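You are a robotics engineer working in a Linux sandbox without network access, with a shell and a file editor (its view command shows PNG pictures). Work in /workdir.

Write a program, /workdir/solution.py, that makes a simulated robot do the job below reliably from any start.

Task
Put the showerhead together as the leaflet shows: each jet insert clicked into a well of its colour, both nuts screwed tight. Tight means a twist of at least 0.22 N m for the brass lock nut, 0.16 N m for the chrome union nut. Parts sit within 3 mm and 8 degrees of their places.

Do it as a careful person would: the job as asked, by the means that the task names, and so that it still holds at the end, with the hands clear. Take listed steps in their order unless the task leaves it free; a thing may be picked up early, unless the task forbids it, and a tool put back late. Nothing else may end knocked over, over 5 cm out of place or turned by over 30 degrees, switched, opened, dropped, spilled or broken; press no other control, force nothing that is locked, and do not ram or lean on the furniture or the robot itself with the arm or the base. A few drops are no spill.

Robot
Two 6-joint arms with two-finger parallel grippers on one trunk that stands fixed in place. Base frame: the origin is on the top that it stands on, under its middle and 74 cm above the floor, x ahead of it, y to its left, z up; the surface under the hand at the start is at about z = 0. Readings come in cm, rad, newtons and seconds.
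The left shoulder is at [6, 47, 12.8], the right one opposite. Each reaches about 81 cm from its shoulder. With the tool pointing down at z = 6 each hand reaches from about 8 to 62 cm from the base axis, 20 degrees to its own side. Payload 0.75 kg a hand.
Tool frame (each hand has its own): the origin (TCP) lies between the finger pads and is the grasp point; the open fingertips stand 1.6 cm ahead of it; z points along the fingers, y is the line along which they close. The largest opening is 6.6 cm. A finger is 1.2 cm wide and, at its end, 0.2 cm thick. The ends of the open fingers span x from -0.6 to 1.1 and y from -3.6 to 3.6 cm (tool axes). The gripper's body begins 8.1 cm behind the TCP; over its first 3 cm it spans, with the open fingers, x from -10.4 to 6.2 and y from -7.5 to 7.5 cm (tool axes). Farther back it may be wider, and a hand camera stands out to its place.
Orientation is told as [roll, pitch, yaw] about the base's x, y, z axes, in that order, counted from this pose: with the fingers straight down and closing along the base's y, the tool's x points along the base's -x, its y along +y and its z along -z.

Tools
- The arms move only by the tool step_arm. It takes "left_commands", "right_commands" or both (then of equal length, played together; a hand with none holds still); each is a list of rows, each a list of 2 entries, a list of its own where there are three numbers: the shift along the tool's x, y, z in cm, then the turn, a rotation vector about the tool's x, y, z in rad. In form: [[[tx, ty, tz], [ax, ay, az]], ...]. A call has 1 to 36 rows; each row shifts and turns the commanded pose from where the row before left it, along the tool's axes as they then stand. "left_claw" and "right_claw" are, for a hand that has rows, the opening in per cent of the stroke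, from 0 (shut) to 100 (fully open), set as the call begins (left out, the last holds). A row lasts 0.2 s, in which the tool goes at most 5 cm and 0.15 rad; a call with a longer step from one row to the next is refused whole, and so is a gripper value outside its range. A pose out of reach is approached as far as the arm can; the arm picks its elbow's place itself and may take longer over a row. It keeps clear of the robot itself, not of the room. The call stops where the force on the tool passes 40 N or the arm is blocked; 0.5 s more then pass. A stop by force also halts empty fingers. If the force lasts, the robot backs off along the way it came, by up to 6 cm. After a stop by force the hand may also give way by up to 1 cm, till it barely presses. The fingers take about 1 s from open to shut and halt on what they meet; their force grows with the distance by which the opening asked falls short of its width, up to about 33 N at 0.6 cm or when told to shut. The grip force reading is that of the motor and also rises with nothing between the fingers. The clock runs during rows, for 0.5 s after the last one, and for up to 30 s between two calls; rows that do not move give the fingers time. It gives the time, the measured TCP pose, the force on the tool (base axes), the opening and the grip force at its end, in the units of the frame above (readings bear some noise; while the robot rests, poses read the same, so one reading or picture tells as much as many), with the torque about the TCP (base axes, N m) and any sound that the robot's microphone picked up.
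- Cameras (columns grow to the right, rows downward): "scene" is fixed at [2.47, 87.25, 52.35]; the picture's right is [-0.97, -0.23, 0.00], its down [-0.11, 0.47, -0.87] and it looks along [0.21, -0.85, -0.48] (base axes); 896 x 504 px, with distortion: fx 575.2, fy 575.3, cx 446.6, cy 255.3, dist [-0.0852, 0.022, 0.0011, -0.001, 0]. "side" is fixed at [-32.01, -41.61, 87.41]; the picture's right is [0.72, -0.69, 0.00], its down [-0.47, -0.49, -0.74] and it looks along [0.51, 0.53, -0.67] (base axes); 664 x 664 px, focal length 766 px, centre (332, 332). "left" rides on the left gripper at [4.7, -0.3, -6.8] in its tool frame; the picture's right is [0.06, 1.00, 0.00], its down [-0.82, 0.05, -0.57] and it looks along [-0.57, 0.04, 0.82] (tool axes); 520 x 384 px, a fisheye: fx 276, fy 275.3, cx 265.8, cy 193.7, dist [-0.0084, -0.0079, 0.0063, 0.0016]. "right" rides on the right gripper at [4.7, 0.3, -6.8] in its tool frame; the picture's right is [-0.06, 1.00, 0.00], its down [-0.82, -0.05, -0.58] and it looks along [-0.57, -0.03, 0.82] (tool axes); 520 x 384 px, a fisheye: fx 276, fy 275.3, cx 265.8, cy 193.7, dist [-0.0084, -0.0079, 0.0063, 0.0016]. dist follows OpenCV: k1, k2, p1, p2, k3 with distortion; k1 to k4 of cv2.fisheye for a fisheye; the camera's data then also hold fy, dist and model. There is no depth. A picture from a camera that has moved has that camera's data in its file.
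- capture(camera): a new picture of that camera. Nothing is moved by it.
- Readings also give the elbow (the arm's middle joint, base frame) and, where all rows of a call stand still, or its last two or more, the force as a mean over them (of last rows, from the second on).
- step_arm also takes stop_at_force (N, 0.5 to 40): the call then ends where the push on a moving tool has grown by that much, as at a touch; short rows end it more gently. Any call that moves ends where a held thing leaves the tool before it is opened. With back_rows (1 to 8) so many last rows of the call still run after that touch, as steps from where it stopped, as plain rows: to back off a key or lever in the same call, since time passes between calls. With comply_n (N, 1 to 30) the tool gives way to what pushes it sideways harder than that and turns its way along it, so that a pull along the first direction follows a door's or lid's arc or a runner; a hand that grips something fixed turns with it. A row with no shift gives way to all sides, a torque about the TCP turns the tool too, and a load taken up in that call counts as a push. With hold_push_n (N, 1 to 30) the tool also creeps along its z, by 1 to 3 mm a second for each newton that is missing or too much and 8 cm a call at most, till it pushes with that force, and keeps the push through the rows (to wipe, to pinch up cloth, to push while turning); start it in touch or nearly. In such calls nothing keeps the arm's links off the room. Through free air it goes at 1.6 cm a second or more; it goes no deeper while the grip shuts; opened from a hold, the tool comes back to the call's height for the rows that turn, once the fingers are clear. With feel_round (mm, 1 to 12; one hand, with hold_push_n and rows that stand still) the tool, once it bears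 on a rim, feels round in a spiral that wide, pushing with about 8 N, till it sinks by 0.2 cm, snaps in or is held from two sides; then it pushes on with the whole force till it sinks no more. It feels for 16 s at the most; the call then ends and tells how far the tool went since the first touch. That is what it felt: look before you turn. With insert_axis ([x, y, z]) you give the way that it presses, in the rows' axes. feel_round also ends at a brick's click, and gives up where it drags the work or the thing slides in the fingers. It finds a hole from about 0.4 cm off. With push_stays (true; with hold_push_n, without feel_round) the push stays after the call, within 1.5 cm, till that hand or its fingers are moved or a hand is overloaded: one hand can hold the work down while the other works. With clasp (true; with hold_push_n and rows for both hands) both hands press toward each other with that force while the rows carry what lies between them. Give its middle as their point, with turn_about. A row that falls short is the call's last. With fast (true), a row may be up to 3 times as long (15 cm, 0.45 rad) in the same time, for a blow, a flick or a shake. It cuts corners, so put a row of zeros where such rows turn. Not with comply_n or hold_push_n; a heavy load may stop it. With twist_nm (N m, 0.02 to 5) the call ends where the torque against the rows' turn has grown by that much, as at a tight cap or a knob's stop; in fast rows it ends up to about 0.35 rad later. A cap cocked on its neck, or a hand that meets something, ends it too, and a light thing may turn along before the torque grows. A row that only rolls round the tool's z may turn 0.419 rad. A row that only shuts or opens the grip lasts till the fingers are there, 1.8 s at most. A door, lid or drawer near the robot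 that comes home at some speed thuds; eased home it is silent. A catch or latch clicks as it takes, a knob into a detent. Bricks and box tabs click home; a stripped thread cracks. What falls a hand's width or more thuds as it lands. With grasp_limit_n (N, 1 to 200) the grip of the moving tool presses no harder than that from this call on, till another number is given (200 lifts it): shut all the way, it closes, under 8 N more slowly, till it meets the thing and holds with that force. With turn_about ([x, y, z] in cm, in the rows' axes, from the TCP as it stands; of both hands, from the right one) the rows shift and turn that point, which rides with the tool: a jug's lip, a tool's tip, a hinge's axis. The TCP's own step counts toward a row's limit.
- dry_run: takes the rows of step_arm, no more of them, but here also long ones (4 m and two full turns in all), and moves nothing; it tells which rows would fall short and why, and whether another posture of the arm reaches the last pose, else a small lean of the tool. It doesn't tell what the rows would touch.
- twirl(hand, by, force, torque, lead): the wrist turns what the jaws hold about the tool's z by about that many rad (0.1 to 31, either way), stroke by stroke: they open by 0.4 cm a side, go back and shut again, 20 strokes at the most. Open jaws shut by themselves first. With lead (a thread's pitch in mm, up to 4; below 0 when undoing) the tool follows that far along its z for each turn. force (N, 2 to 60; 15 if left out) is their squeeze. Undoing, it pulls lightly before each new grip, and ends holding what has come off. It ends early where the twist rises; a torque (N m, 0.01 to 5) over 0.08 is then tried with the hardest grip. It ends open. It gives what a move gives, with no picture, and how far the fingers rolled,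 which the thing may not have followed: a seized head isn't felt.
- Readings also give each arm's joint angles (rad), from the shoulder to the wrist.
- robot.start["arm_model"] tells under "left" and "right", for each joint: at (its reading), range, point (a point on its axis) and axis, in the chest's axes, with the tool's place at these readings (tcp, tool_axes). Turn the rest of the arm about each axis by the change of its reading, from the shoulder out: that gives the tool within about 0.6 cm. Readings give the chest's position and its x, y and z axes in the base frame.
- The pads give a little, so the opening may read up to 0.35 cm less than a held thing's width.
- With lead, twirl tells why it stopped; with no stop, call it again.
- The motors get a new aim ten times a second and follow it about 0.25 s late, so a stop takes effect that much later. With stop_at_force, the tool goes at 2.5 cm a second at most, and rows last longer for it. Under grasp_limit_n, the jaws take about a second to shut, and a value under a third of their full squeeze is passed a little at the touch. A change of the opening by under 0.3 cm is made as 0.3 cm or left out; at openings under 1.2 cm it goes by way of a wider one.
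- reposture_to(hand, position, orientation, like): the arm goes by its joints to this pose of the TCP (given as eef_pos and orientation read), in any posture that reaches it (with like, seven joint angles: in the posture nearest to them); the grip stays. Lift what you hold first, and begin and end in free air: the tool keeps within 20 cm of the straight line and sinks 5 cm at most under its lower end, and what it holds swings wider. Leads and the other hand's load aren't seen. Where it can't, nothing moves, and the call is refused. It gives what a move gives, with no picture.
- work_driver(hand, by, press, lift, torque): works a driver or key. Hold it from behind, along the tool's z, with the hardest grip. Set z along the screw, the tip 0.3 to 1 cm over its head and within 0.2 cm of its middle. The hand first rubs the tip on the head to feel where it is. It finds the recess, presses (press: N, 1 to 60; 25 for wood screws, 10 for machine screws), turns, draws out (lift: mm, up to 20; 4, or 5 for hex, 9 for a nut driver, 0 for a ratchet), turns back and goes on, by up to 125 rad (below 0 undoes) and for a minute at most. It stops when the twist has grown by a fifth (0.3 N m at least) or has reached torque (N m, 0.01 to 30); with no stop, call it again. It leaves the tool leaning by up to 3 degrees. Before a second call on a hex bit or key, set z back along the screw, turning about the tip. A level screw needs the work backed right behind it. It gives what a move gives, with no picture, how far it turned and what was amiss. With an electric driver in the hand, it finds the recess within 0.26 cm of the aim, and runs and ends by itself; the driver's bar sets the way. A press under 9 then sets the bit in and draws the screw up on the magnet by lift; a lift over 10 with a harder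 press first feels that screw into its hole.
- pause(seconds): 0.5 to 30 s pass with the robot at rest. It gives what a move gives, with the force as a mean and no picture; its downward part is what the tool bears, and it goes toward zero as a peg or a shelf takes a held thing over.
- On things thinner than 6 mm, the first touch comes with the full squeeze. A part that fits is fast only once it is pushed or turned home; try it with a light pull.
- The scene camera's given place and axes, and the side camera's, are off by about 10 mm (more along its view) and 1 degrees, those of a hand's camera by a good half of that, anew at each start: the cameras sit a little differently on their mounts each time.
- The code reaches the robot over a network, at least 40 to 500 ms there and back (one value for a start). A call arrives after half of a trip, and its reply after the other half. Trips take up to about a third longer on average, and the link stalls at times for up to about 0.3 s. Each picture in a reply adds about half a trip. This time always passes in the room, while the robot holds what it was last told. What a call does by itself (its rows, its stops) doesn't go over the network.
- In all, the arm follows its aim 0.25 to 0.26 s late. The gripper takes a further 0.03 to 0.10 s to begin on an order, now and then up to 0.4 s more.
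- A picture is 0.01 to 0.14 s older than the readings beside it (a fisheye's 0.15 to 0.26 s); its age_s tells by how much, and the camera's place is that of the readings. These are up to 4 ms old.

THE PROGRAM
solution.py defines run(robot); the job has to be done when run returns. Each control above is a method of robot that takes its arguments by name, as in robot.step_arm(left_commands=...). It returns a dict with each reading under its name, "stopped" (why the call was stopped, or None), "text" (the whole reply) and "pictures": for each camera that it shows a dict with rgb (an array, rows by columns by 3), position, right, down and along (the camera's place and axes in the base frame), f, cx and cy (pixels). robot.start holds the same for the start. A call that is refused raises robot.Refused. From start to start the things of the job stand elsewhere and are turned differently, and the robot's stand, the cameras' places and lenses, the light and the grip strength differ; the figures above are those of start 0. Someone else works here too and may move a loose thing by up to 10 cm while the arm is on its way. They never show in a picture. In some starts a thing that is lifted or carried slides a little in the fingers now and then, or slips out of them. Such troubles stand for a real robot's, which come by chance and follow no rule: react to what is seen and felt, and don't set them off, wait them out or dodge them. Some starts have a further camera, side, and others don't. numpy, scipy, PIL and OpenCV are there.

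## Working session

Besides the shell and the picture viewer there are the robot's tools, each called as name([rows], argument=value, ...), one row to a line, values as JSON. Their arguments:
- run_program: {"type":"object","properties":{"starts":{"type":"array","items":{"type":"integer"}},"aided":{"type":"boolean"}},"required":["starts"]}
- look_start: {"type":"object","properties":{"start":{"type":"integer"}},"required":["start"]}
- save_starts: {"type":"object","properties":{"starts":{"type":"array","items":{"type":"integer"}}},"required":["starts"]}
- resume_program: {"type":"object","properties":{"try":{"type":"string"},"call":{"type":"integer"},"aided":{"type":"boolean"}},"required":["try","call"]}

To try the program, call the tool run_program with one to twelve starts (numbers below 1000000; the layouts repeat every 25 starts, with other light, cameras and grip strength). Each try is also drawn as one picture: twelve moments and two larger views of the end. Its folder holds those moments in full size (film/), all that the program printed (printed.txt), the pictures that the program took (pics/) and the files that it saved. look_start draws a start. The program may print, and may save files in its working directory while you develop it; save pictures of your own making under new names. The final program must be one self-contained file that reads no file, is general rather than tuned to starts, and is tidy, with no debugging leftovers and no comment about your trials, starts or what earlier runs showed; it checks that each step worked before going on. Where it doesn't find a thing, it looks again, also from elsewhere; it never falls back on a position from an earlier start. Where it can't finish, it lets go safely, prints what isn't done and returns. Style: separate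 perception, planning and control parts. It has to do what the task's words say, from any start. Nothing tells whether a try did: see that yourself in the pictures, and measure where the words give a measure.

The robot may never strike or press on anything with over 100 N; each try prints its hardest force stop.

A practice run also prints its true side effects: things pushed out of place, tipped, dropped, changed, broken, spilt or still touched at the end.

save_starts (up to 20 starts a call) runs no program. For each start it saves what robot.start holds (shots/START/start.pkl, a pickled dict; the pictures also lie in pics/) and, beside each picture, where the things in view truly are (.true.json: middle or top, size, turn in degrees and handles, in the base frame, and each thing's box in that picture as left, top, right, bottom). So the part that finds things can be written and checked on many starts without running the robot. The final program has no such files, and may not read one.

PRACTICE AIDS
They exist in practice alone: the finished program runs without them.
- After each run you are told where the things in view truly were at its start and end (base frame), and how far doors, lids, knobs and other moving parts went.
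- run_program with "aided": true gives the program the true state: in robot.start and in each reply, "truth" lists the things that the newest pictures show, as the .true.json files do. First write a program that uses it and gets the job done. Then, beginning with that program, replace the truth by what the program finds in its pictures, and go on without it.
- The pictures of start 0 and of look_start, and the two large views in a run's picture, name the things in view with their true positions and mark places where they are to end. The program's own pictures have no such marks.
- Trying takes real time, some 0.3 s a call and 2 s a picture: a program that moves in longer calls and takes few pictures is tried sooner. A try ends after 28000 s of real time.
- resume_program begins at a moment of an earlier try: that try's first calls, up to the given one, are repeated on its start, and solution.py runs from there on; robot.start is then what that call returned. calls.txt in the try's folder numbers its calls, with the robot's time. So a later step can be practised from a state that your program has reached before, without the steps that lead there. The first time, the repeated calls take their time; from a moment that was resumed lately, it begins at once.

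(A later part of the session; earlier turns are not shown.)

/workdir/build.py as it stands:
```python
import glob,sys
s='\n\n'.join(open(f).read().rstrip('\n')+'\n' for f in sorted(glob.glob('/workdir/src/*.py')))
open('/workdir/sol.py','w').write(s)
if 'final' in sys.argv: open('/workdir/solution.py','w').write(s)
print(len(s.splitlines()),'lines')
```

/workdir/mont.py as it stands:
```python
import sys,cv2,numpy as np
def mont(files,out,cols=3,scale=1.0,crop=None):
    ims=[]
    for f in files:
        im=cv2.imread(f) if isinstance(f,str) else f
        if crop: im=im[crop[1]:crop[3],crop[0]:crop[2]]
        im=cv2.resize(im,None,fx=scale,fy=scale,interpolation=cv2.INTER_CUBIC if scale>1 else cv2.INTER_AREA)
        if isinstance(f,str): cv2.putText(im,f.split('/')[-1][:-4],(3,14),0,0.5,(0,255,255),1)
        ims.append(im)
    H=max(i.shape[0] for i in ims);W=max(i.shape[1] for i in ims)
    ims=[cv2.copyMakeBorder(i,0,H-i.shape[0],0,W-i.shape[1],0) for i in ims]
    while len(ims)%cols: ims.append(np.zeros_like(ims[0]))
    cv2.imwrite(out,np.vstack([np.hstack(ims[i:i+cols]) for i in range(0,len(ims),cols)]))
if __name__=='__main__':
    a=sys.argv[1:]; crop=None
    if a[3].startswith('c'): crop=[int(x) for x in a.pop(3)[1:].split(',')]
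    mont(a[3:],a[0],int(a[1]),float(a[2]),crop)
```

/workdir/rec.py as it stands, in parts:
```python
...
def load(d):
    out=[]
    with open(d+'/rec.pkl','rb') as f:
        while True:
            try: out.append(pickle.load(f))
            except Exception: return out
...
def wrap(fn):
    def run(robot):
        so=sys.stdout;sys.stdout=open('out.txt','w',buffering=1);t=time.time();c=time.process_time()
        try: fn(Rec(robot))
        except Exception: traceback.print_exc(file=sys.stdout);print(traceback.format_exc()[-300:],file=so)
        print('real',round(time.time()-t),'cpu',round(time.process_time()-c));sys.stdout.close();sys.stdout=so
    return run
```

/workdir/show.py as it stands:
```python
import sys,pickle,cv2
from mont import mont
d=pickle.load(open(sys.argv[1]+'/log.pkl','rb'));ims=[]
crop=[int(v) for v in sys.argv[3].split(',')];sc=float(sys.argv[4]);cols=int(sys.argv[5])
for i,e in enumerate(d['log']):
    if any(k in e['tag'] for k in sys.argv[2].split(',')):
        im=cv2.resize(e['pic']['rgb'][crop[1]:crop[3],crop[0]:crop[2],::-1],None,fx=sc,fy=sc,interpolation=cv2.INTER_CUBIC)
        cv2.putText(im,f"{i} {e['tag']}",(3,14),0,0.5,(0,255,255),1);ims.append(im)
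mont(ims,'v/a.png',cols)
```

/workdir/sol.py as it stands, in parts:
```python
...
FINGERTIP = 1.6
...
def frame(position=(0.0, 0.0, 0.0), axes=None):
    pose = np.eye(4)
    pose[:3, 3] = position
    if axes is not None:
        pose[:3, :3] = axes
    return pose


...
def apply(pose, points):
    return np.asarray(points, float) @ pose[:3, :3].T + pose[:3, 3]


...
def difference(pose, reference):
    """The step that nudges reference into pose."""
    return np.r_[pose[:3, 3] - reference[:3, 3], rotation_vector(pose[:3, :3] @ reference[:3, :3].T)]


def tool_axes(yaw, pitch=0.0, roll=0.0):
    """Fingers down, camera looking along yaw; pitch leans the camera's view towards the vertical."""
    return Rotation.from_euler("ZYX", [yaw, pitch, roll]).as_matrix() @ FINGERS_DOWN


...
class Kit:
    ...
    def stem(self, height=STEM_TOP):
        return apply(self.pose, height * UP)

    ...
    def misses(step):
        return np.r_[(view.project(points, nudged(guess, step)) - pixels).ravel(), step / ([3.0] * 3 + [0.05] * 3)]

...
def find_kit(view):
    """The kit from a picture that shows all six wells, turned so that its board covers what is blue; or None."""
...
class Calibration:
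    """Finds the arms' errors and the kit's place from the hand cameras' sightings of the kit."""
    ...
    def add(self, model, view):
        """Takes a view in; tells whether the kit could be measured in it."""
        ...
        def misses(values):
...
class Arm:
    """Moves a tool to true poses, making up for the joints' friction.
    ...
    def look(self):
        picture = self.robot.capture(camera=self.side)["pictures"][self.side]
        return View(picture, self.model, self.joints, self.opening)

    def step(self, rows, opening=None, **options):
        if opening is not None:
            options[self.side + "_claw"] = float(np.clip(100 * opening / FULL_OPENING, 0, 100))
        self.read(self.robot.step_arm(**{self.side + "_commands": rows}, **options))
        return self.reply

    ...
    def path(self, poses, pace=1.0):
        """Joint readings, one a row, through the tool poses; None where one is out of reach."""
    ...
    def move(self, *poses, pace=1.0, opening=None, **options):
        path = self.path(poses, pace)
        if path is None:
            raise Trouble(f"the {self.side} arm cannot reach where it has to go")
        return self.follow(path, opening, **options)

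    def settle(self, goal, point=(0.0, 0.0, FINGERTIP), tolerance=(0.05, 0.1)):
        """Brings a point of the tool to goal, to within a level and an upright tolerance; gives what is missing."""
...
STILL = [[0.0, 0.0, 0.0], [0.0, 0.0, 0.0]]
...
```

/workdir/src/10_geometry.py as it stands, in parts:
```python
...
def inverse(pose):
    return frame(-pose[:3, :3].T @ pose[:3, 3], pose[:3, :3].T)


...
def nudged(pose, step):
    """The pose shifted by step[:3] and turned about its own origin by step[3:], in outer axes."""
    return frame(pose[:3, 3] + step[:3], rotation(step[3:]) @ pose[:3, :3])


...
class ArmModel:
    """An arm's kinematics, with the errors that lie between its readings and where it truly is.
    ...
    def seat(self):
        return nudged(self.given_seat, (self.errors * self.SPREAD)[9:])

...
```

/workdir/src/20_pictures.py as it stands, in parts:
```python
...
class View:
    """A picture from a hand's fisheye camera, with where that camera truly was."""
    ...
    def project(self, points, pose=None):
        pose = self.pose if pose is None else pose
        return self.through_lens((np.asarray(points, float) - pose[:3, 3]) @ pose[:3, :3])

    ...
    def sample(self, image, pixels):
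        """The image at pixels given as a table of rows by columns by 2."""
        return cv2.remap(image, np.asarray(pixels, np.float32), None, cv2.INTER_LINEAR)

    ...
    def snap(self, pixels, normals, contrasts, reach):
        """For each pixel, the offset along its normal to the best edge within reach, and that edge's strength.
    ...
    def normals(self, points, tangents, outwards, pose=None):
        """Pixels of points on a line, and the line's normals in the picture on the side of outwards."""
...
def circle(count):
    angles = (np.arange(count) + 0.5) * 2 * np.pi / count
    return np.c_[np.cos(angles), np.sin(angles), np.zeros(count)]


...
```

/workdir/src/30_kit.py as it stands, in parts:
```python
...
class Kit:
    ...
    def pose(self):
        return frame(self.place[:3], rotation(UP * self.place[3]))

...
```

View /workdir/start0/pics/000_scene.png

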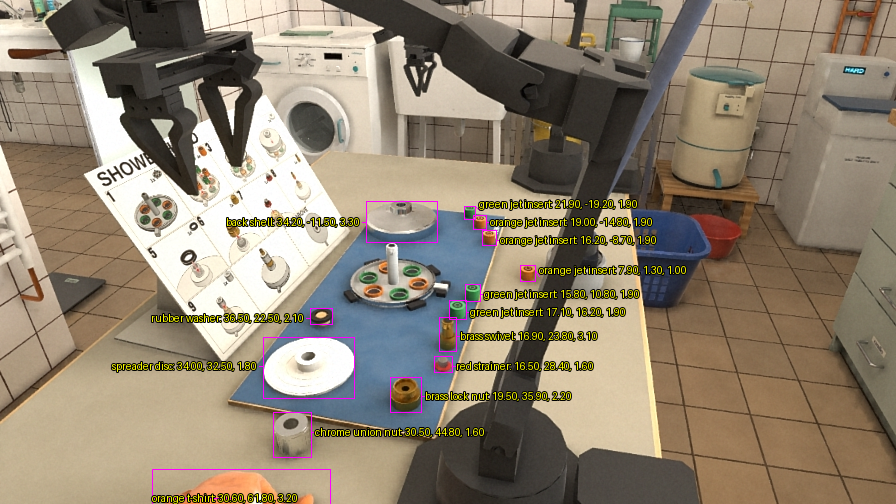

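```bash
cd /workdir && python3 show.py runs/007_start1 "nut,strainer,washer,disc,shell" 100,40,420,384 1.0 4 && python3 - <<'E'
import pickle
d=pickle.load(open('runs/007_start1/log.pkl','rb'))
for i,e in enumerate(d['log']): print(i,e['h'],e['tag'],end=' | ')
print()
for t in d['start']['truth']: print(t)
E
```

```text
0 left cal | 1 left cal | 2 left cal | 3 left cal | 4 left cal | 5 left cal | 6 left cal | 7 left cal | 8 left cal | 9 left spreader disc | 10 left spreader disc | 11 left rubber washer | 12 left rubber washer | 13 left red strainer | 14 left red strainer | 15 left brass swivel | 16 left brass swivel | 17 left brass swivel | 18 left brass swivel | 19 left brass swivel | 20 left brass lock nut | 21 left brass lock nut | 22 left chrome union nut | 23 left chrome union nut | 24 left leaf | 25 left leaf | 26 left leaf | 27 right cal | 28 right cal | 29 right cal | 30 right cal | 31 right cal | 32 right cal | 33 right cal | 34 right cal | 35 right back shell | 36 right back shell | 
{'name': 'spreader disc', 'centre': [38.6, 39.5, 1.8], 'size': [12.0, 12.0, 1.8], 'yaw': -59.0, 'tilt': 0, 'foot_top_z': [0.9, 2.7]}
{'name': 'back shell', 'centre': [39.2, -11.5, 3.3], 'size': [14.0, 14.0, 4.7], 'yaw': -90.0, 'tilt': 0, 'foot_top_z': [0.9, 5.6]}
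{'name': 'rubber washer', 'centre': [41.5, 22.5, 2.1], 'size': [3.3, 3.3, 0.5], 'yaw': -90.0, 'tilt': 0, 'foot_top_z': [1.8, 2.3]}
{'name': 'red strainer', 'centre': [7.7, 23.9, 0.7], 'size': [2.3, 2.3, 1.4], 'yaw': -35.0, 'tilt': 0, 'foot_top_z': [0.0, 1.4]}
{'name': 'brass swivel', 'centre': [28.8, 46.7, 1.1], 'size': [2.4, 2.4, 4.4], 'yaw': 8.0, 'tilt': 98, 'foot_top_z': [-0.9, 3.0]}
{'name': 'orange jet insert', 'centre': [14.1, 2.9, 1.0], 'size': [2.4, 2.4, 1.9], 'yaw': 118.0, 'tilt': 0, 'foot_top_z': [0.0, 1.9]}
{'name': 'green jet insert', 'centre': [28.0, -2.5, 1.9], 'size': [2.4, 2.4, 1.9], 'yaw': -90.0, 'tilt': 0, 'foot_top_z': [0.9, 2.8]}
{'name': 'orange jet insert', 'centre': [18.4, -1.9, 1.4], 'size': [2.4, 2.4, 1.9], 'yaw': -167.0, 'tilt': 30, 'foot_top_z': [-0.2, 2.9]}
{'name': 'green jet insert', 'centre': [21.6, -19.2, 1.9], 'size': [2.4, 2.4, 1.9], 'yaw': -70.0, 'tilt': 0, 'foot_top_z': [0.9, 2.8]}
{'name': 'orange jet insert', 'centre': [20.8, 14.4, 1.9], 'size': [2.4, 2.4, 1.9], 'yaw': -24.0, 'tilt': 0, 'foot_top_z': [0.9, 2.8]}
{'name': 'green jet insert', 'centre': [20.7, 9.6, 1.9], 'size': [2.4, 2.4, 1.9], 'yaw': 164.0, 'tilt': 0, 'foot_top_z': [0.9, 2.8]}
{'name': 'brass lock nut', 'centre': [26.3, 35.9, 2.2], 'size': [3.8, 3.8, 2.6], 'yaw': 174.0, 'tilt': 0, 'foot_top_z': [0.9, 3.5]}
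{'name': 'chrome union nut', 'centre': [23.4, 23.5, 2.5], 'size': [3.8, 3.8, 3.2], 'yaw': -178.0, 'tilt': 0, 'foot_top_z': [0.9, 4.1]}
{'name': 'orange t-shirt', 'centre': [35.6, 61.8, 3.2], 'corners': [[47.3, 66.5, 0.8], [40.0, 71.7, 0.2], [25.6, 54.7, 0.3], [30.5, 51.7, 0.4]], 'top_z': 11.1, 'own_corners': [[36.0, 53.9, 0.1], [35.2, 61.1, 0.1], [45.4, 66.7, 0.1], [27.9, 56.3, 0.1]], 'lies_open': 0.2, 'neck': [37.9, 70.2, 0.5]}
{'name': 'face plate', 'centre': [33.1, 10.0, 4.6], 'size': [14.0, 16.2, 7.4], 'yaw': -90.0, 'tilt': 0, 'foot_top_z': [0.9, 8.3]}
{'name': 'blue work board', 'centre': [33.0, 10.0, 1.1], 'size': [62.0, 27.0, 2.2], 'yaw': -90.0, 'tilt': 0, 'foot_top_z': [0.0, 2.2]}
```

View /workdir/v/a.png

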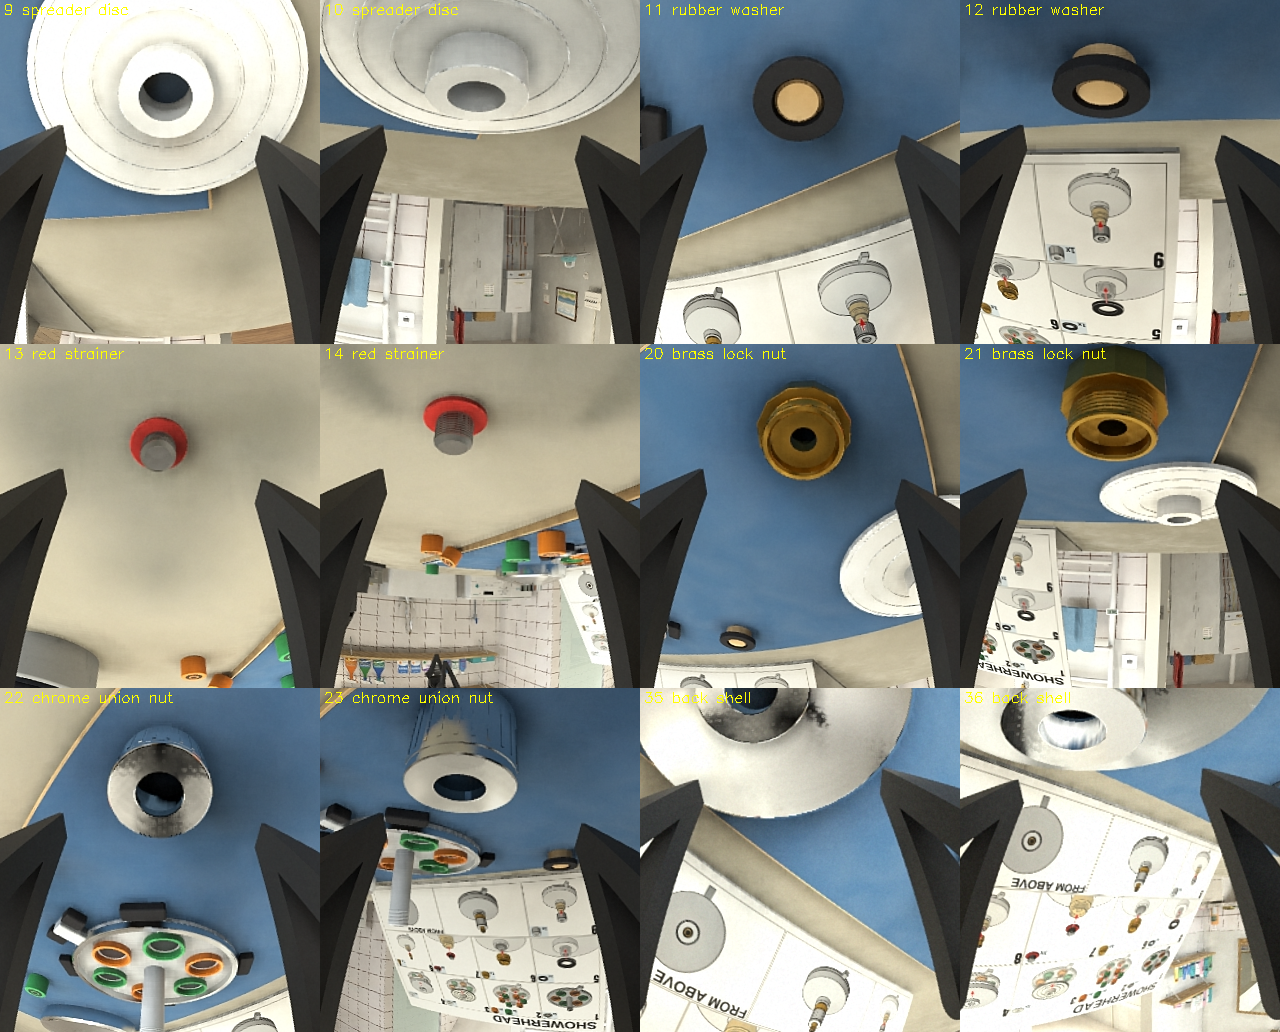

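```bash
cd /workdir && cat > dev.py <<'E'
from sol import *
import rec,pickle,sys
np.set_printoptions(precision=2,suppress=True,linewidth=170)
def P(p,y=0,pt=0,rl=0): return frame(p,tool_axes(*np.radians([y,pt,rl])))
def boot(robot,right=True):
    L,R=Arm(robot,'left'),Arm(robot,'right')
    L.move(P([31,17,19],-50,15),rest=1)
    v=L.look();kit=find_kit(v);cal=Calibration(kit);cal.add(L.model,v)
    c=kit.stem(0)
    for d,y,pt,rl in [([-2,1,13],-50,0,0),([0,2,13],-120,0,0),([-2,0,13],20,10,0),([-3,4,13],-50,-25,0),([-1,1,13],-50,10,22)]:
        g=P(c+d,y,pt,rl);L.move(g,rest=1);print('miss',difference(g,L.pose)*[1,1,1,57,57,57],cal.add(L.model,L.look()),kit.place)
    if right:
        L.move(P([28,30,22],-30),rest=1)
        for d,y,pt,rl in [([-5,-12,18],60,0,0),([-4,-9,12],60,-15,0),([-4,-12,13],110,0,0),([-2,-12,13],30,0,0),([-4,-11,13],60,-10,22)]:
            g=P(c+d,y,pt,rl);R.move(g,rest=1);print('miss',difference(g,R.pose)*[1,1,1,57,57,57],cal.add(R.model,R.look()),kit.place)
    print(cal.misses.reshape(-1,6))
    return L,R,kit,cal
def truth(robot,name):
    return [t for t in robot.truth if t['name']==name]
E
cat > solution.py <<'E'
import sys; sys.path.insert(0,'/workdir')
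from dev import *
def main(robot):
    L,R,kit,cal=boot(robot)
    log=[]
    R.move(P([30,-30,22],30))
    L.move(P([22,22,20],-50,30),rest=1)
    for o in (6.6,5,4,3,2.2,1.4,0.7,0):
        L.step([STILL]*4,o);print(o,L.opening,L.reply['left_finger_force']);log.append(('own',L.look(),None))
    L.step([STILL],3.0)
    R.move(P([30,-4,17],80,-35),rest=1)
    for y in (-90,-45,0,45,90,-135):
        L.move(P([31,10,14],y,0),rest=1);log.append(('other',R.look(),(L.pose,L.opening)))
    R.move(P([30,-30,22],30))
    for k,g in enumerate([P([24,24,6],-50),P([24,24,4],-50),P([25,24,4],-50),P([25,24.3,4],-50),P([25,24.1,4.2],-50),P([25,24.1,8],-20)]):
        L.move(g,rest=1);m=difference(g,L.pose)*[1,1,1,57,57,57];n=robot.n
        print('move',m,'settle',L.settle(apply(g,[0,0,FINGERTIP])),robot.n-n,L.force,L.play*1000)
    pickle.dump((log,L.model,R.model,kit),open('log.pkl','wb'))
run=rec.wrap(main)
E
python3 build.py
```

```text
664 lines
```

run_program(starts=[5,10], aided=true)

```text
start 5: the program ran to its end; ended at 113 s after 85 calls; force stops 0; side effects: none; picture: runs/008_start5/film.png
truly, at the start (base frame, cm): spreader disc middle [37.9, 36.8, 1.8], turned 120.0 degrees; back shell middle [39.2, -11.5, 3.3], turned -90.0 degrees; rubber washer middle [41.5, 22.5, 2.1], turned -90.0 degrees; red strainer middle [22.0, 28.6, 1.6], turned -79.0 degrees; brass swivel middle [30.0, 20.0, 3.1], turned -149.0 degrees; orange jet insert middle [15.6, -0.7, 1.0], turned 148.0 degrees; green jet insert middle [27.7, -0.7, 1.9], turned -78.0 degrees; orange jet insert middle [25.6, -12.7, 1.9], turned -6.0 degrees; green jet insert middle [22.9, -18.7, 1.9], turned -79.0 degrees; orange jet insert middle [29.0, -7.3, 1.9], turned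 97.0 degrees; green jet insert middle [27.9, -20.6, 1.9], turned -126.0 degrees; brass lock nut middle [12.4, 23.1, 1.3], turned 118.0 degrees; chrome union nut middle [22.5, 48.4, 1.6], turned 131.0 degrees; orange t-shirt middle [35.6, 61.8, 3.2], its own corners (two of the hem, then the upper outer ends) [[36.0, 53.9, 0.1], [35.2, 61.1, 0.1], [45.4, 66.7, 0.1], [27.9, 56.3, 0.1]], the middle of its top edge [37.9, 70.2, 0.5], 20% lying open; showerhead leaflet middle [58.7, 19.8, 13.3], turned -89.0 degrees
truly, at the end (base frame, cm): spreader disc middle [37.9, 36.8, 1.8], turned 120.0 degrees; back shell middle [39.2, -11.5, 3.3], turned -90.0 degrees; rubber washer middle [41.5, 22.5, 2.1], turned -90.0 degrees; red strainer middle [22.0, 28.6, 1.6], turned -79.0 degrees; brass swivel middle [30.0, 20.0, 3.1], turned -149.0 degrees; orange jet insert middle [15.6, -0.7, 1.0], turned 148.0 degrees; green jet insert middle [27.7, -0.7, 1.9], turned -78.0 degrees; orange jet insert middle [25.6, -12.7, 1.9], turned -6.0 degrees; green jet insert middle [22.9, -18.7, 1.9], turned -79.0 degrees; orange jet insert middle [29.0, -7.3, 1.9], turned 97.0 degrees; green jet insert middle [27.9, -20.6, 1.9], turned -126.0 degrees; brass lock nut middle [12.4, 23.1, 1.3], turned 118.0 degrees; chrome union nut middle [22.5, 48.4, 1.6], turned 131.0 degrees; face plate middle [33.1, 10.0, 4.6], turned -90.0 degrees; blue work board middle [33.0, 10.0, 1.1], turned -90.0 degrees; showerhead leaflet middle [58.7, 19.8, 13.3], turned -89.0 degrees

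start 10: the program ran to its end; ended at 111 s after 79 calls; force stops 0; side effects: none; picture: runs/008_start10/film.png
truly, at the start (base frame, cm): spreader disc middle [37.4, 38.0, 1.8], turned 29.0 degrees; back shell middle [39.2, -11.5, 3.3], turned -90.0 degrees; rubber washer middle [41.5, 22.5, 2.1], turned -90.0 degrees; red strainer middle [15.8, 20.3, 0.7], turned -73.0 degrees; brass swivel middle [27.8, 49.5, 2.2], turned 126.0 degrees; orange jet insert middle [15.5, -8.4, 1.0], turned -170.0 degrees; green jet insert middle [27.4, -0.4, 1.9], turned -176.0 degrees; orange jet insert middle [15.9, 4.3, 1.0], turned -137.0 degrees; green jet insert middle [24.6, -16.2, 1.9], turned 8.0 degrees; orange jet insert middle [21.1, 11.0, 1.9], turned 89.0 degrees; green jet insert middle [29.4, -17.0, 1.9], turned 160.0 degrees; brass lock nut middle [8.3, 29.2, 1.3], turned -99.0 degrees; chrome union nut middle [9.7, 21.1, 1.6], turned -125.0 degrees; orange t-shirt middle [35.6, 61.8, 3.2], its own corners (two of the hem, then the upper outer ends) [[36.0, 53.9, 0.1], [35.2, 61.1, 0.1], [45.4, 66.7, 0.1], [27.9, 56.3, 0.1]], the middle of its top edge [37.9, 70.2, 0.5], 20% lying open
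truly, at the end (base frame, cm): spreader disc middle [37.4, 38.0, 1.8], turned 29.0 degrees; back shell middle [39.2, -11.5, 3.3], turned -90.0 degrees; rubber washer middle [41.5, 22.5, 2.1], turned -90.0 degrees; red strainer middle [15.8, 20.3, 0.7], turned -73.0 degrees; brass swivel middle [27.8, 49.5, 2.2], turned 126.0 degrees; orange jet insert middle [15.5, -8.4, 1.0], turned -170.0 degrees; green jet insert middle [27.4, -0.4, 1.9], turned -176.0 degrees; orange jet insert middle [15.9, 4.3, 1.0], turned -137.0 degrees; green jet insert middle [24.6, -16.2, 1.9], turned 8.0 degrees; orange jet insert middle [21.1, 11.0, 1.9], turned 89.0 degrees; green jet insert middle [29.4, -17.0, 1.9], turned 160.0 degrees; brass lock nut middle [8.3, 29.2, 1.3], turned -99.0 degrees; chrome union nut middle [9.7, 21.1, 1.6], turned -125.0 degrees; face plate middle [33.1, 10.0, 4.6], turned -90.0 degrees; blue work board middle [33.0, 10.0, 1.1], turned -90.0 degrees; showerhead leaflet middle [60.7, 11.4, 13.3], turned -89.0 degrees
```

```bash
cd /workdir && cat runs/008_start5/out.txt; tail -9 runs/008_start10/out.txt; python3 - <<'E'
from dev import *
from mont import mont
log,ML,MR,kit=pickle.load(open('runs/008_start5/log.pkl','rb'))
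mont([np.clip((v.rgb[...,::-1]/255)**0.7*255,0,255).astype(np.uint8) for t,v,_ in log][0:14:1][::1][:1]+[np.clip((v.rgb[...,::-1]/255)**0.7*255,0,255).astype(np.uint8) for t,v,_ in [log[i] for i in (3,7,8,9,10,11,12,13)]],'v/a.png',3)
E
```

```text
miss [-0.08 -0.1   0.21  0.02  0.11 -0.1 ] True [33.7   9.41 -0.16  0.01]
miss [-0.1  -0.08 -0.05 -0.04 -0.1   0.02] True [33.86  9.99 -0.06 -0.  ]
miss [ 0.02 -0.02 -0.07 -0.17  0.25  0.11] True [34.35 10.47 -0.    0.01]
miss [-0.01 -0.15 -0.12 -0.02  0.81  0.08] True [34.34 10.49  0.02  0.01]
miss [ 0.12  0.03  0.25 -0.19 -0.89  0.38] True [34.37 10.44 -0.03  0.01]
miss [ 0.07  0.05  0.68  1.19  0.24 -0.22] True [34.37 10.44 -0.03  0.01]
miss [ 0.07  0.1   0.34  0.17 -0.72  0.28] True [34.36 10.43 -0.03  0.01]
miss [-0.2  -0.14 -0.19 -0.31  0.44  0.3 ] True [34.34 10.37 -0.03  0.01]
miss [ 0.05  0.07 -0.13  0.1  -0.18 -0.36] False [34.34 10.37 -0.03  0.01]
miss [-0.14  0.08  0.31  0.36  0.08  0.51] True [34.03 10.17  0.    0.  ]
[[-0.55  0.06 -0.39  0.28  0.3   0.43]
 [-0.55 -0.41 -1.14  0.22  0.83  0.11]
 [ 0.65 -0.35  1.33 -0.67  0.03 -2.14]
 [ 0.54 -0.18  0.07  0.16 -0.05  0.71]
 [ 0.05  0.38  0.22  0.22 -0.37 -0.39]
 [ 0.03 -0.27 -0.17 -0.26 -0.56  0.9 ]
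 [ 0.18  0.08  0.    0.08 -0.15  0.18]
 [-0.35 -0.21  0.34  0.25 -0.22  0.04]
 [-0.19 -0.16 -0.42 -0.11 -0.17 -0.06]
 [ 0.35  0.17  0.17 -0.17  0.65 -0.09]]
6.6 6.59 0.1
5 5.0 0.1
4 4.01 0.0
3 3.0 0.0
2.2 2.2 0.0
1.4 1.41 0.0
0.7 0.61 0.0
0 0.0 23.3
move [-0.31 -0.24 -0.21 -0.21  1.1   0.1 ] settle [ 0.11 -0.19  0.2 ] 5 [ 2.1 -1.8 -1. ] [ 2.28 12.12  7.05  9.    4.    3.  ]
move [ 0.05  0.07  0.    0.12 -0.98 -0.47] settle [-0.12  0.06 -0.14] 5 [ 1.1 -0.6 -0.7] [2.28 8.88 7.36 4.5  4.   1.5 ]
move [-0.1  -0.03 -0.03 -0.1   0.1   0.16] settle [-0.03 -0.02  0.04] 1 [ 0.3 -0.5  0.8] [1.65 8.7  6.91 4.5  4.   1.5 ]
move [ 0.16  0.03 -0.09  0.12 -0.16 -0.3 ] settle [-0.04 -0.01  0.09] 5 [ 0.2 -0.2 -0.9] [1.82 7.8  7.17 4.5  4.   1.5 ]
move [-0.02 -0.21 -0.06 -0.4   0.01 -0.03] settle [ 0.01  0.03 -0.05] 1 [-1.2  0.5 -0.2] [2.43 8.48 7.17 4.5  2.   1.5 ]
move [ 0.08  0.16 -0.07  0.03 -0.18 -0.06] settle [ 0.07 -0.17 -0.03] 5 [ 2.  -1.9  0.5] [2.43 7.44 6.39 4.5  2.   1.5 ]
real 122 cpu 4
0.7 0.59 0.0
0 0.0 25.9
move [-0.26 -0.33 -0.28 -0.03  1.05  0.42] settle [ 0.02 -0.04  0.02] 3 [ 0.5 -2.3 -0.8] [ 2.8  11.51  8.22  9.    4.    3.  ]
move [ 0.28 -0.01  0.18  0.07 -0.97 -0.48] settle [ 0.01 -0.04 -0.07] 2 [ 2.1 -1.5 -1.2] [ 2.8  10.81  7.05  4.5   4.    1.5 ]
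move [ 0.08 -0.11  0.17 -0.67 -0.22  0.2 ] settle [-0.02  0.   -0.07] 5 [-0.5  1.3  1.3] [3.44 9.64 5.12 4.5  2.21 1.5 ]
move [-0.03  0.08  0.06  0.23 -0.2  -0.27] settle [0.01 0.01 0.03] 3 [ 1.7 -1.4 -1.6] [ 2.71 11.18  6.55  4.5   2.    1.5 ]
move [-0.06 -0.19  0.09 -0.4  -0.24  0.16] settle [-0.01 -0.02 -0.08] 1 [ 0.5 -0.7 -1.2] [4.12 9.23 6.36 4.5  2.   3.44]
move [ 0.28  0.07  0.    0.19 -0.16 -0.37] settle [-0.04 -0.01  0.03] 2 [-0.6  0.9 -1.6] [4.12 9.17 6.36 4.5  2.   3.44]
real 124 cpu 4
```

View /workdir/v/a.png

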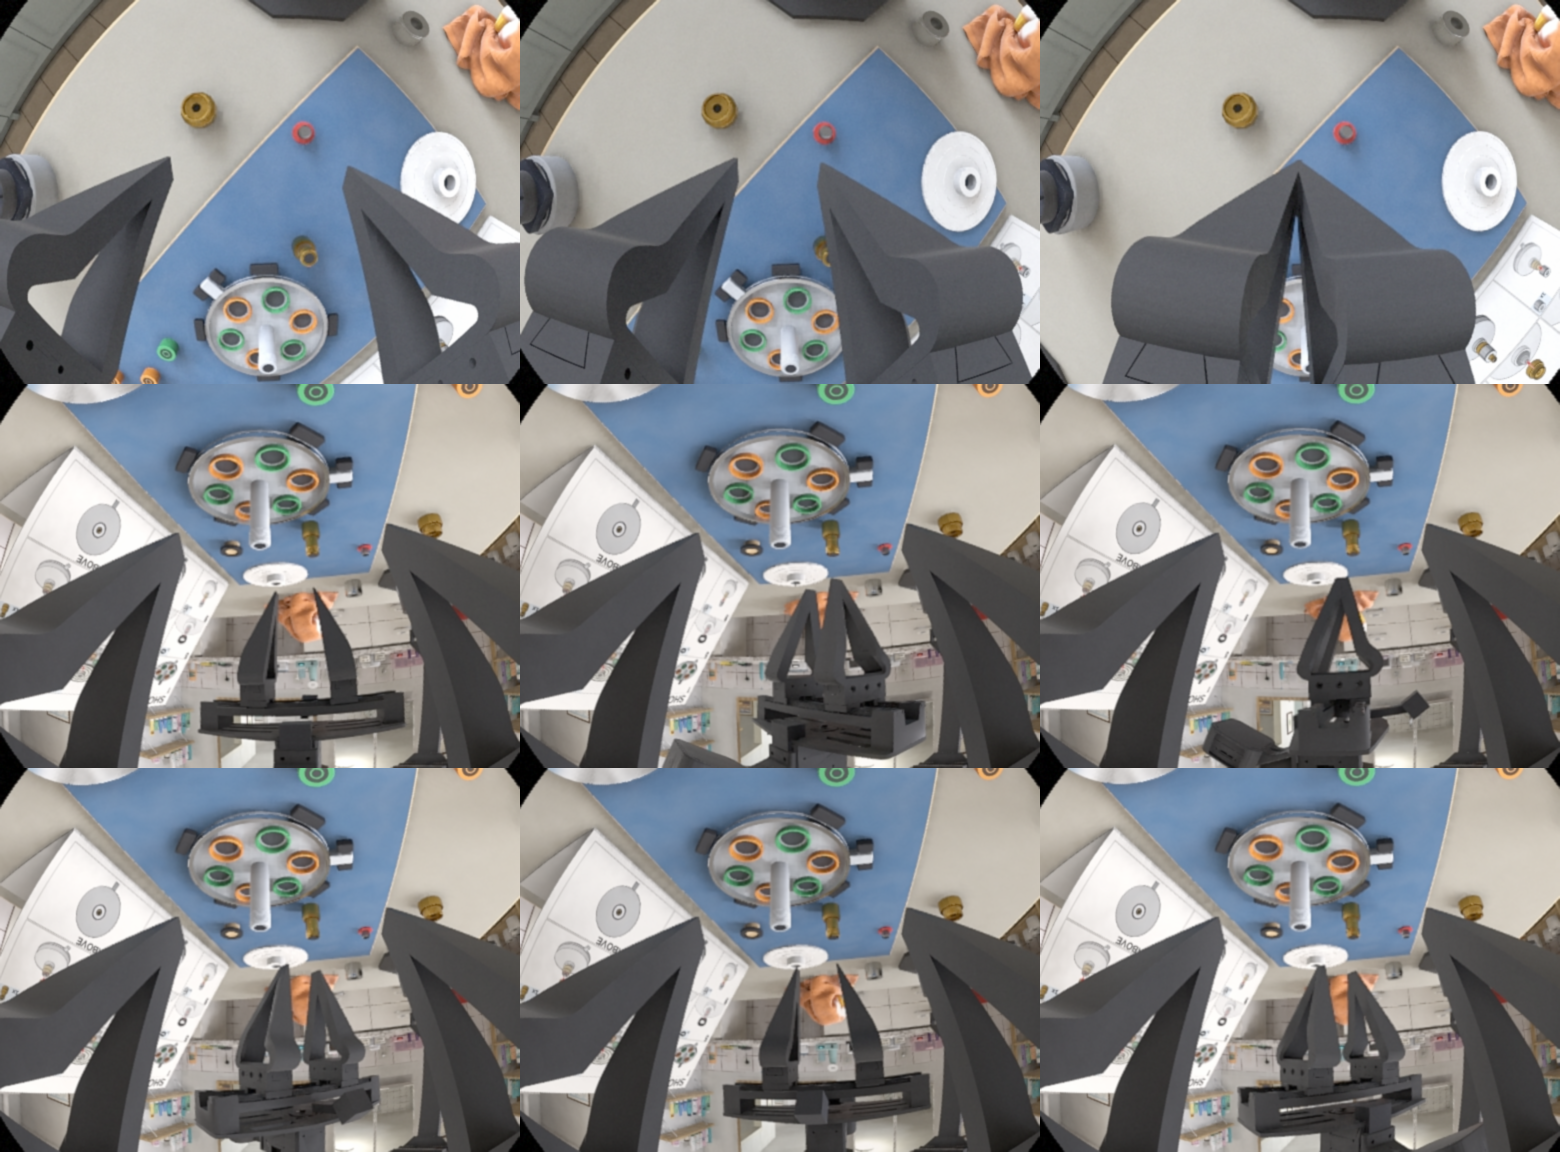

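```bash
cd /workdir && python3 - <<'E'
from dev import *
from mont import mont
log,ML,MR,kit=pickle.load(open('runs/008_start10/log.pkl','rb'))
ims=[]
S=36
for i,pl in ((8,'yz'),(10,'xz'),(12,'yz')):
    _,v,(pose,op)=log[i]
    a,z=np.meshgrid(np.arange(-8,8,1/S) if pl=='yz' else np.arange(-7,9,1/S),np.arange(-13,3,1/S))
    g=np.stack([0*a,a,z],-1) if pl=='yz' else np.stack([a,0*a+np.sign(apply(inverse(pose),v.pose[:3,3])[1])*op/2,z],-1)
    print(apply(inverse(pose),v.pose[:3,3]))
    im=np.clip((v.sample(v.rgb,v.project(apply(pose,g)))[...,::-1]/255).clip(0)**0.6*255,0,255).astype(np.uint8).copy()
    for k in range(17):
        im[:,min(k*S,im.shape[1]-1)][::3]=(0,255,255);im[min(k*S,im.shape[0]-1)][::3]=(0,255,255)
        cv2.putText(im,str(int(a[0,0]+k)),(k*S+2,12),0,0.4,(0,0,255),1);cv2.putText(im,str(int(z[0,0]+k)),(2,k*S+12),0,0.4,(0,0,255),1)
    ims.append(im)
mont(ims,'v/a.png',3)
E
```

```text
[-22.04  -3.6   -5.95]
[  3.43 -21.91  -6.01]
[21.85  3.06 -5.77]
```

View /workdir/v/a.png

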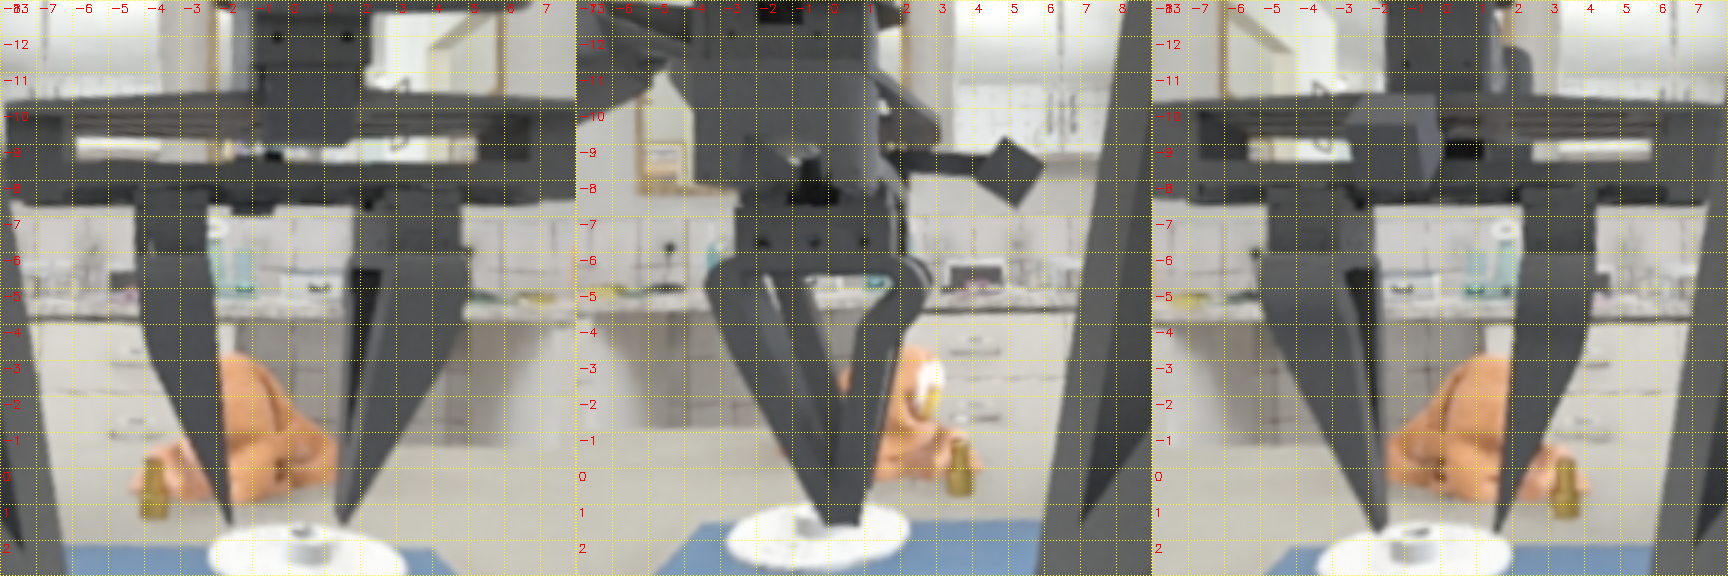

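```bash
cd /workdir && cat > t_fing.py <<'E'
from dev import *
from mont import mont
from scipy.sparse import lil_matrix
groups=[]
for s in range(25):
    st=pickle.load(open(f'shots/{s}/start.pkl','rb'))
    for h in('left','right'):
        M=ArmModel(st,h);v=View(st['pictures'][h],M,np.array(st[h+'_joint angles'])[M.used],st[h+'_gripper_width']);groups.append((M,[v]))
for s in (5,10):
    log,ML,MR,kit=pickle.load(open(f'runs/008_start{s}/log.pkl','rb'));groups.append((ML,[v for t,v,_ in log[:6]]))
g0=np.array([0.7,0.1,-0.25,0.0,1.7,1.6,-2.0,0.25])
def lines(g,op):
    A=np.array([g[0],g[1],1.6]);B=np.array([g[2],g[3],1.6]);C=np.array([g[4],g[5],-1.0]);D=np.array([g[6],g[7],-2.0])
    P=[];T=[];O=[]
    for a,b,n,o in((C,A,20,(1,0.3,0.5)),(A,B,8,(0,-1,0.2)),(B,D,20,(-0.3,-1,0))):
        t=np.linspace(.06,.94,n) if n>8 else np.linspace(.2,.8,n)
        for sg in(1,-1):
            m=np.array([1,sg,1]);P.append((a+t[:,None]*(b-a)+[0,op/2,0])*m);T.append(np.tile((b-a)*m,(n,1)));O.append(np.tile(np.array(o)*m,(n,1)))
    return np.vstack(P),np.vstack(T),np.vstack(O)
def coarse(M,v):
    P,T,O=lines(g0,v.opening);px,n=v.normals(P,T,O,M.given_seat)
    G=np.stack(np.meshgrid(*[np.arange(-1.4,1.41,0.14)]*3),-1).reshape(-1,3)
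    q=v.project(P[None]-G[:,None],M.given_seat);L=np.log(cv2.GaussianBlur(v.rgb.max(2),(0,0),1)+8)
    sc=np.clip(v.sample(L,q+4*n)-v.sample(L,q-4*n),-.6,.6).mean(1)-0.02*(G**2).sum(1)
    return np.r_[G[sc.argmax()],0,0,0],sc.max()
X=[]
for M,vs in groups:
    x,s=coarse(M,vs[0]);X.append(x);vs[0].sc=s
X=np.array(X);print(X.mean(0),X.std(0),np.sort([g[1][0].sc for g in groups])[:8])
g=g0.copy()
for reach in(6,5,4,3,2,2):
    obs=[]
    for k,(M,vs) in enumerate(groups):
        for v in vs:
            v.clear[:]=1
            P,T,O=lines(g,v.opening);px,n=v.normals(P,T,O,nudged(M.given_seat,X[k]))
            off,st=v.snap(px,n,np.tile(CONTRAST['dark'],(len(P),1)),reach);obs.append((k,v,px+off[:,None]*n,n,np.clip(st/5,0,1)))
    def f(x):
        g=x[:8];X=x[8:].reshape(-1,6)
        return np.concatenate([w*((v.project(lines(g,v.opening)[0],nudged(groups[k][0].given_seat,X[k]))-q)*n).sum(1) for k,v,q,n,w in obs]+[(X/([.4]*3+[.009]*3)).ravel()*.5])
    S=lil_matrix((len(obs)*96+X.size,8+X.size));S[:len(obs)*96,:8]=1
    for i,o in enumerate(obs): S[i*96:i*96+96,8+6*o[0]:14+6*o[0]]=1
    for i in range(X.size): S[len(obs)*96+i,8+i]=1
    r=least_squares(f,np.r_[g,X.ravel()],jac_sparsity=S,loss='cauchy',f_scale=0.7,x_scale='jac',max_nfev=12)
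    g=r.x[:8];X=r.x[8:].reshape(-1,6);print(reach,np.round(g,3).tolist(),np.median(abs(r.fun)))
print(X.mean(0),X.std(0),np.degrees(X[:,3:].std(0)));print(X[0:50:2].mean(0),X[1:50:2].mean(0))
for k in(50,51): print(X[k]*[1,1,1,57,57,57],(groups[k][0].errors*ArmModel.SPREAD)[9:]*[1,1,1,57,57,57])
print(np.round(np.median(abs(r.fun[:len(obs)*96].reshape(-1,96)),1),2))
ims=[]
for k,v,q,n,w in [obs[i] for i in(0,1,6,13,56,60)]:
    im=cv2.resize(v.rgb[100:330,80:450,::-1].astype(np.uint8),None,fx=1.5,fy=1.5)
    for p in v.project(lines(g,v.opening)[0],nudged(groups[k][0].given_seat,X[k])): cv2.circle(im,tuple(((p-[80,100]+.5)*1.5).astype(int)),1,(0,0,255),-1)
    ims.append(im)
mont(ims,'v/a.png',3)
E
time python3 t_fing.py
```

```text
[-0.08 -0.01  0.54  0.    0.    0.  ] [0.42 0.37 0.46 0.   0.   0.  ] [0.3  0.31 0.31 0.31 0.32 0.32 0.32 0.32]
6 [0.773, -0.097, -0.38, -0.069, 1.616, 1.122, -1.732, 0.325] 0.5547270930172186
5 [0.815, -0.152, -0.383, -0.062, 1.563, 1.044, -1.752, 0.33] 0.486150762838338
4 [0.908, -0.205, -0.375, -0.064, 1.494, 0.942, -1.765, 0.346] 0.35750583318406437
3 [0.926, -0.221, -0.37, -0.065, 1.477, 0.907, -1.77, 0.348] 0.27572487683153923
2 [0.929, -0.234, -0.369, -0.063, 1.469, 0.898, -1.774, 0.352] 0.21591032039525648
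2 [0.929, -0.247, -0.369, -0.06, 1.464, 0.9, -1.775, 0.356] 0.2068448269182162
[-0.08 -0.    0.32 -0.   -0.   -0.  ] [0.42 0.37 0.51 0.   0.   0.  ] [0.22 0.25 0.21]
[-0.   -0.06  0.3  -0.   -0.   -0.  ] [-0.2   0.04  0.36  0.   -0.   -0.  ]
[ 0.56  0.27  0.17  0.01 -0.53  0.08] [ 0.79  0.21 -0.33 -0.02  0.15 -0.15]
[ 0.21  0.01  0.1  -0.41 -0.88 -0.01] [ 0.45  0.08 -0.53 -0.36 -0.25  0.41]
[0.18 0.13 0.29 0.17 0.15 0.19 0.12 0.11 0.17 0.16 0.19 0.14 0.21 0.38 0.19 0.3  0.1  0.14 0.12 0.15 0.15 0.28 0.25 0.16 0.08 0.07 0.21 0.24 0.12 0.12 0.3  0.17 0.13
 0.13 0.25 0.1  0.26 0.16 0.12 0.18 0.15 0.23 0.18 0.12 0.27 0.12 0.15 0.3  0.16 0.09 0.65 0.5  0.24 0.54 0.88 0.99 1.1  0.55 0.23 0.42 0.91 1.04]
real	0m14.199s
user	0m13.651s
sys	0m0.839s
```

View /workdir/v/a.png

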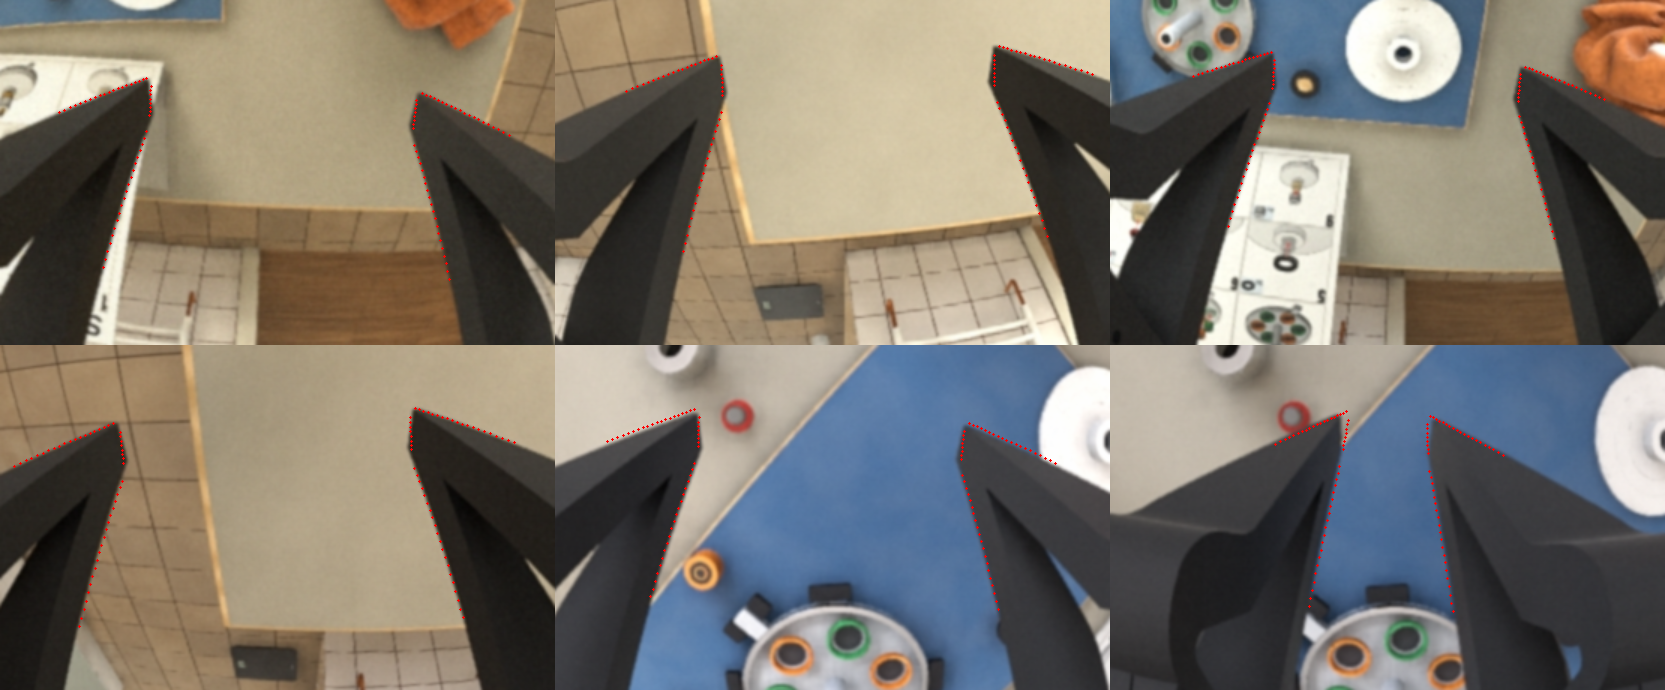

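```bash
cd /workdir && cat > t_f2.py <<'E'
from dev import *
from mont import mont
ims=[]
log,ML,MR,kit=pickle.load(open(f'runs/008_start5/log.pkl','rb'))
for t,v,_ in log[:8]:
    im=cv2.resize((255*(v.rgb[145:225,150:370,::-1]/255)**.6).astype(np.uint8),None,fx=3.5,fy=3.5,interpolation=cv2.INTER_CUBIC)
    for sg in(1,-1):
        for x in(-.25,.25,.75):
            p=v.project([x,sg*v.opening/2,1.6],ML.seat());cv2.circle(im,tuple(((p-[150,145]+.5)*3.5).astype(int)),2,(0,0,255),-1)
    ims.append(im)
mont(ims,'v/a.png',2)
print(v.focal,v.centre,v.distortion)
E
python3 t_f2.py
```

```text
[276.  275.3] [265.8 193.7] [ 0.    0.01 -0.01 -0.01  1.  ]
```

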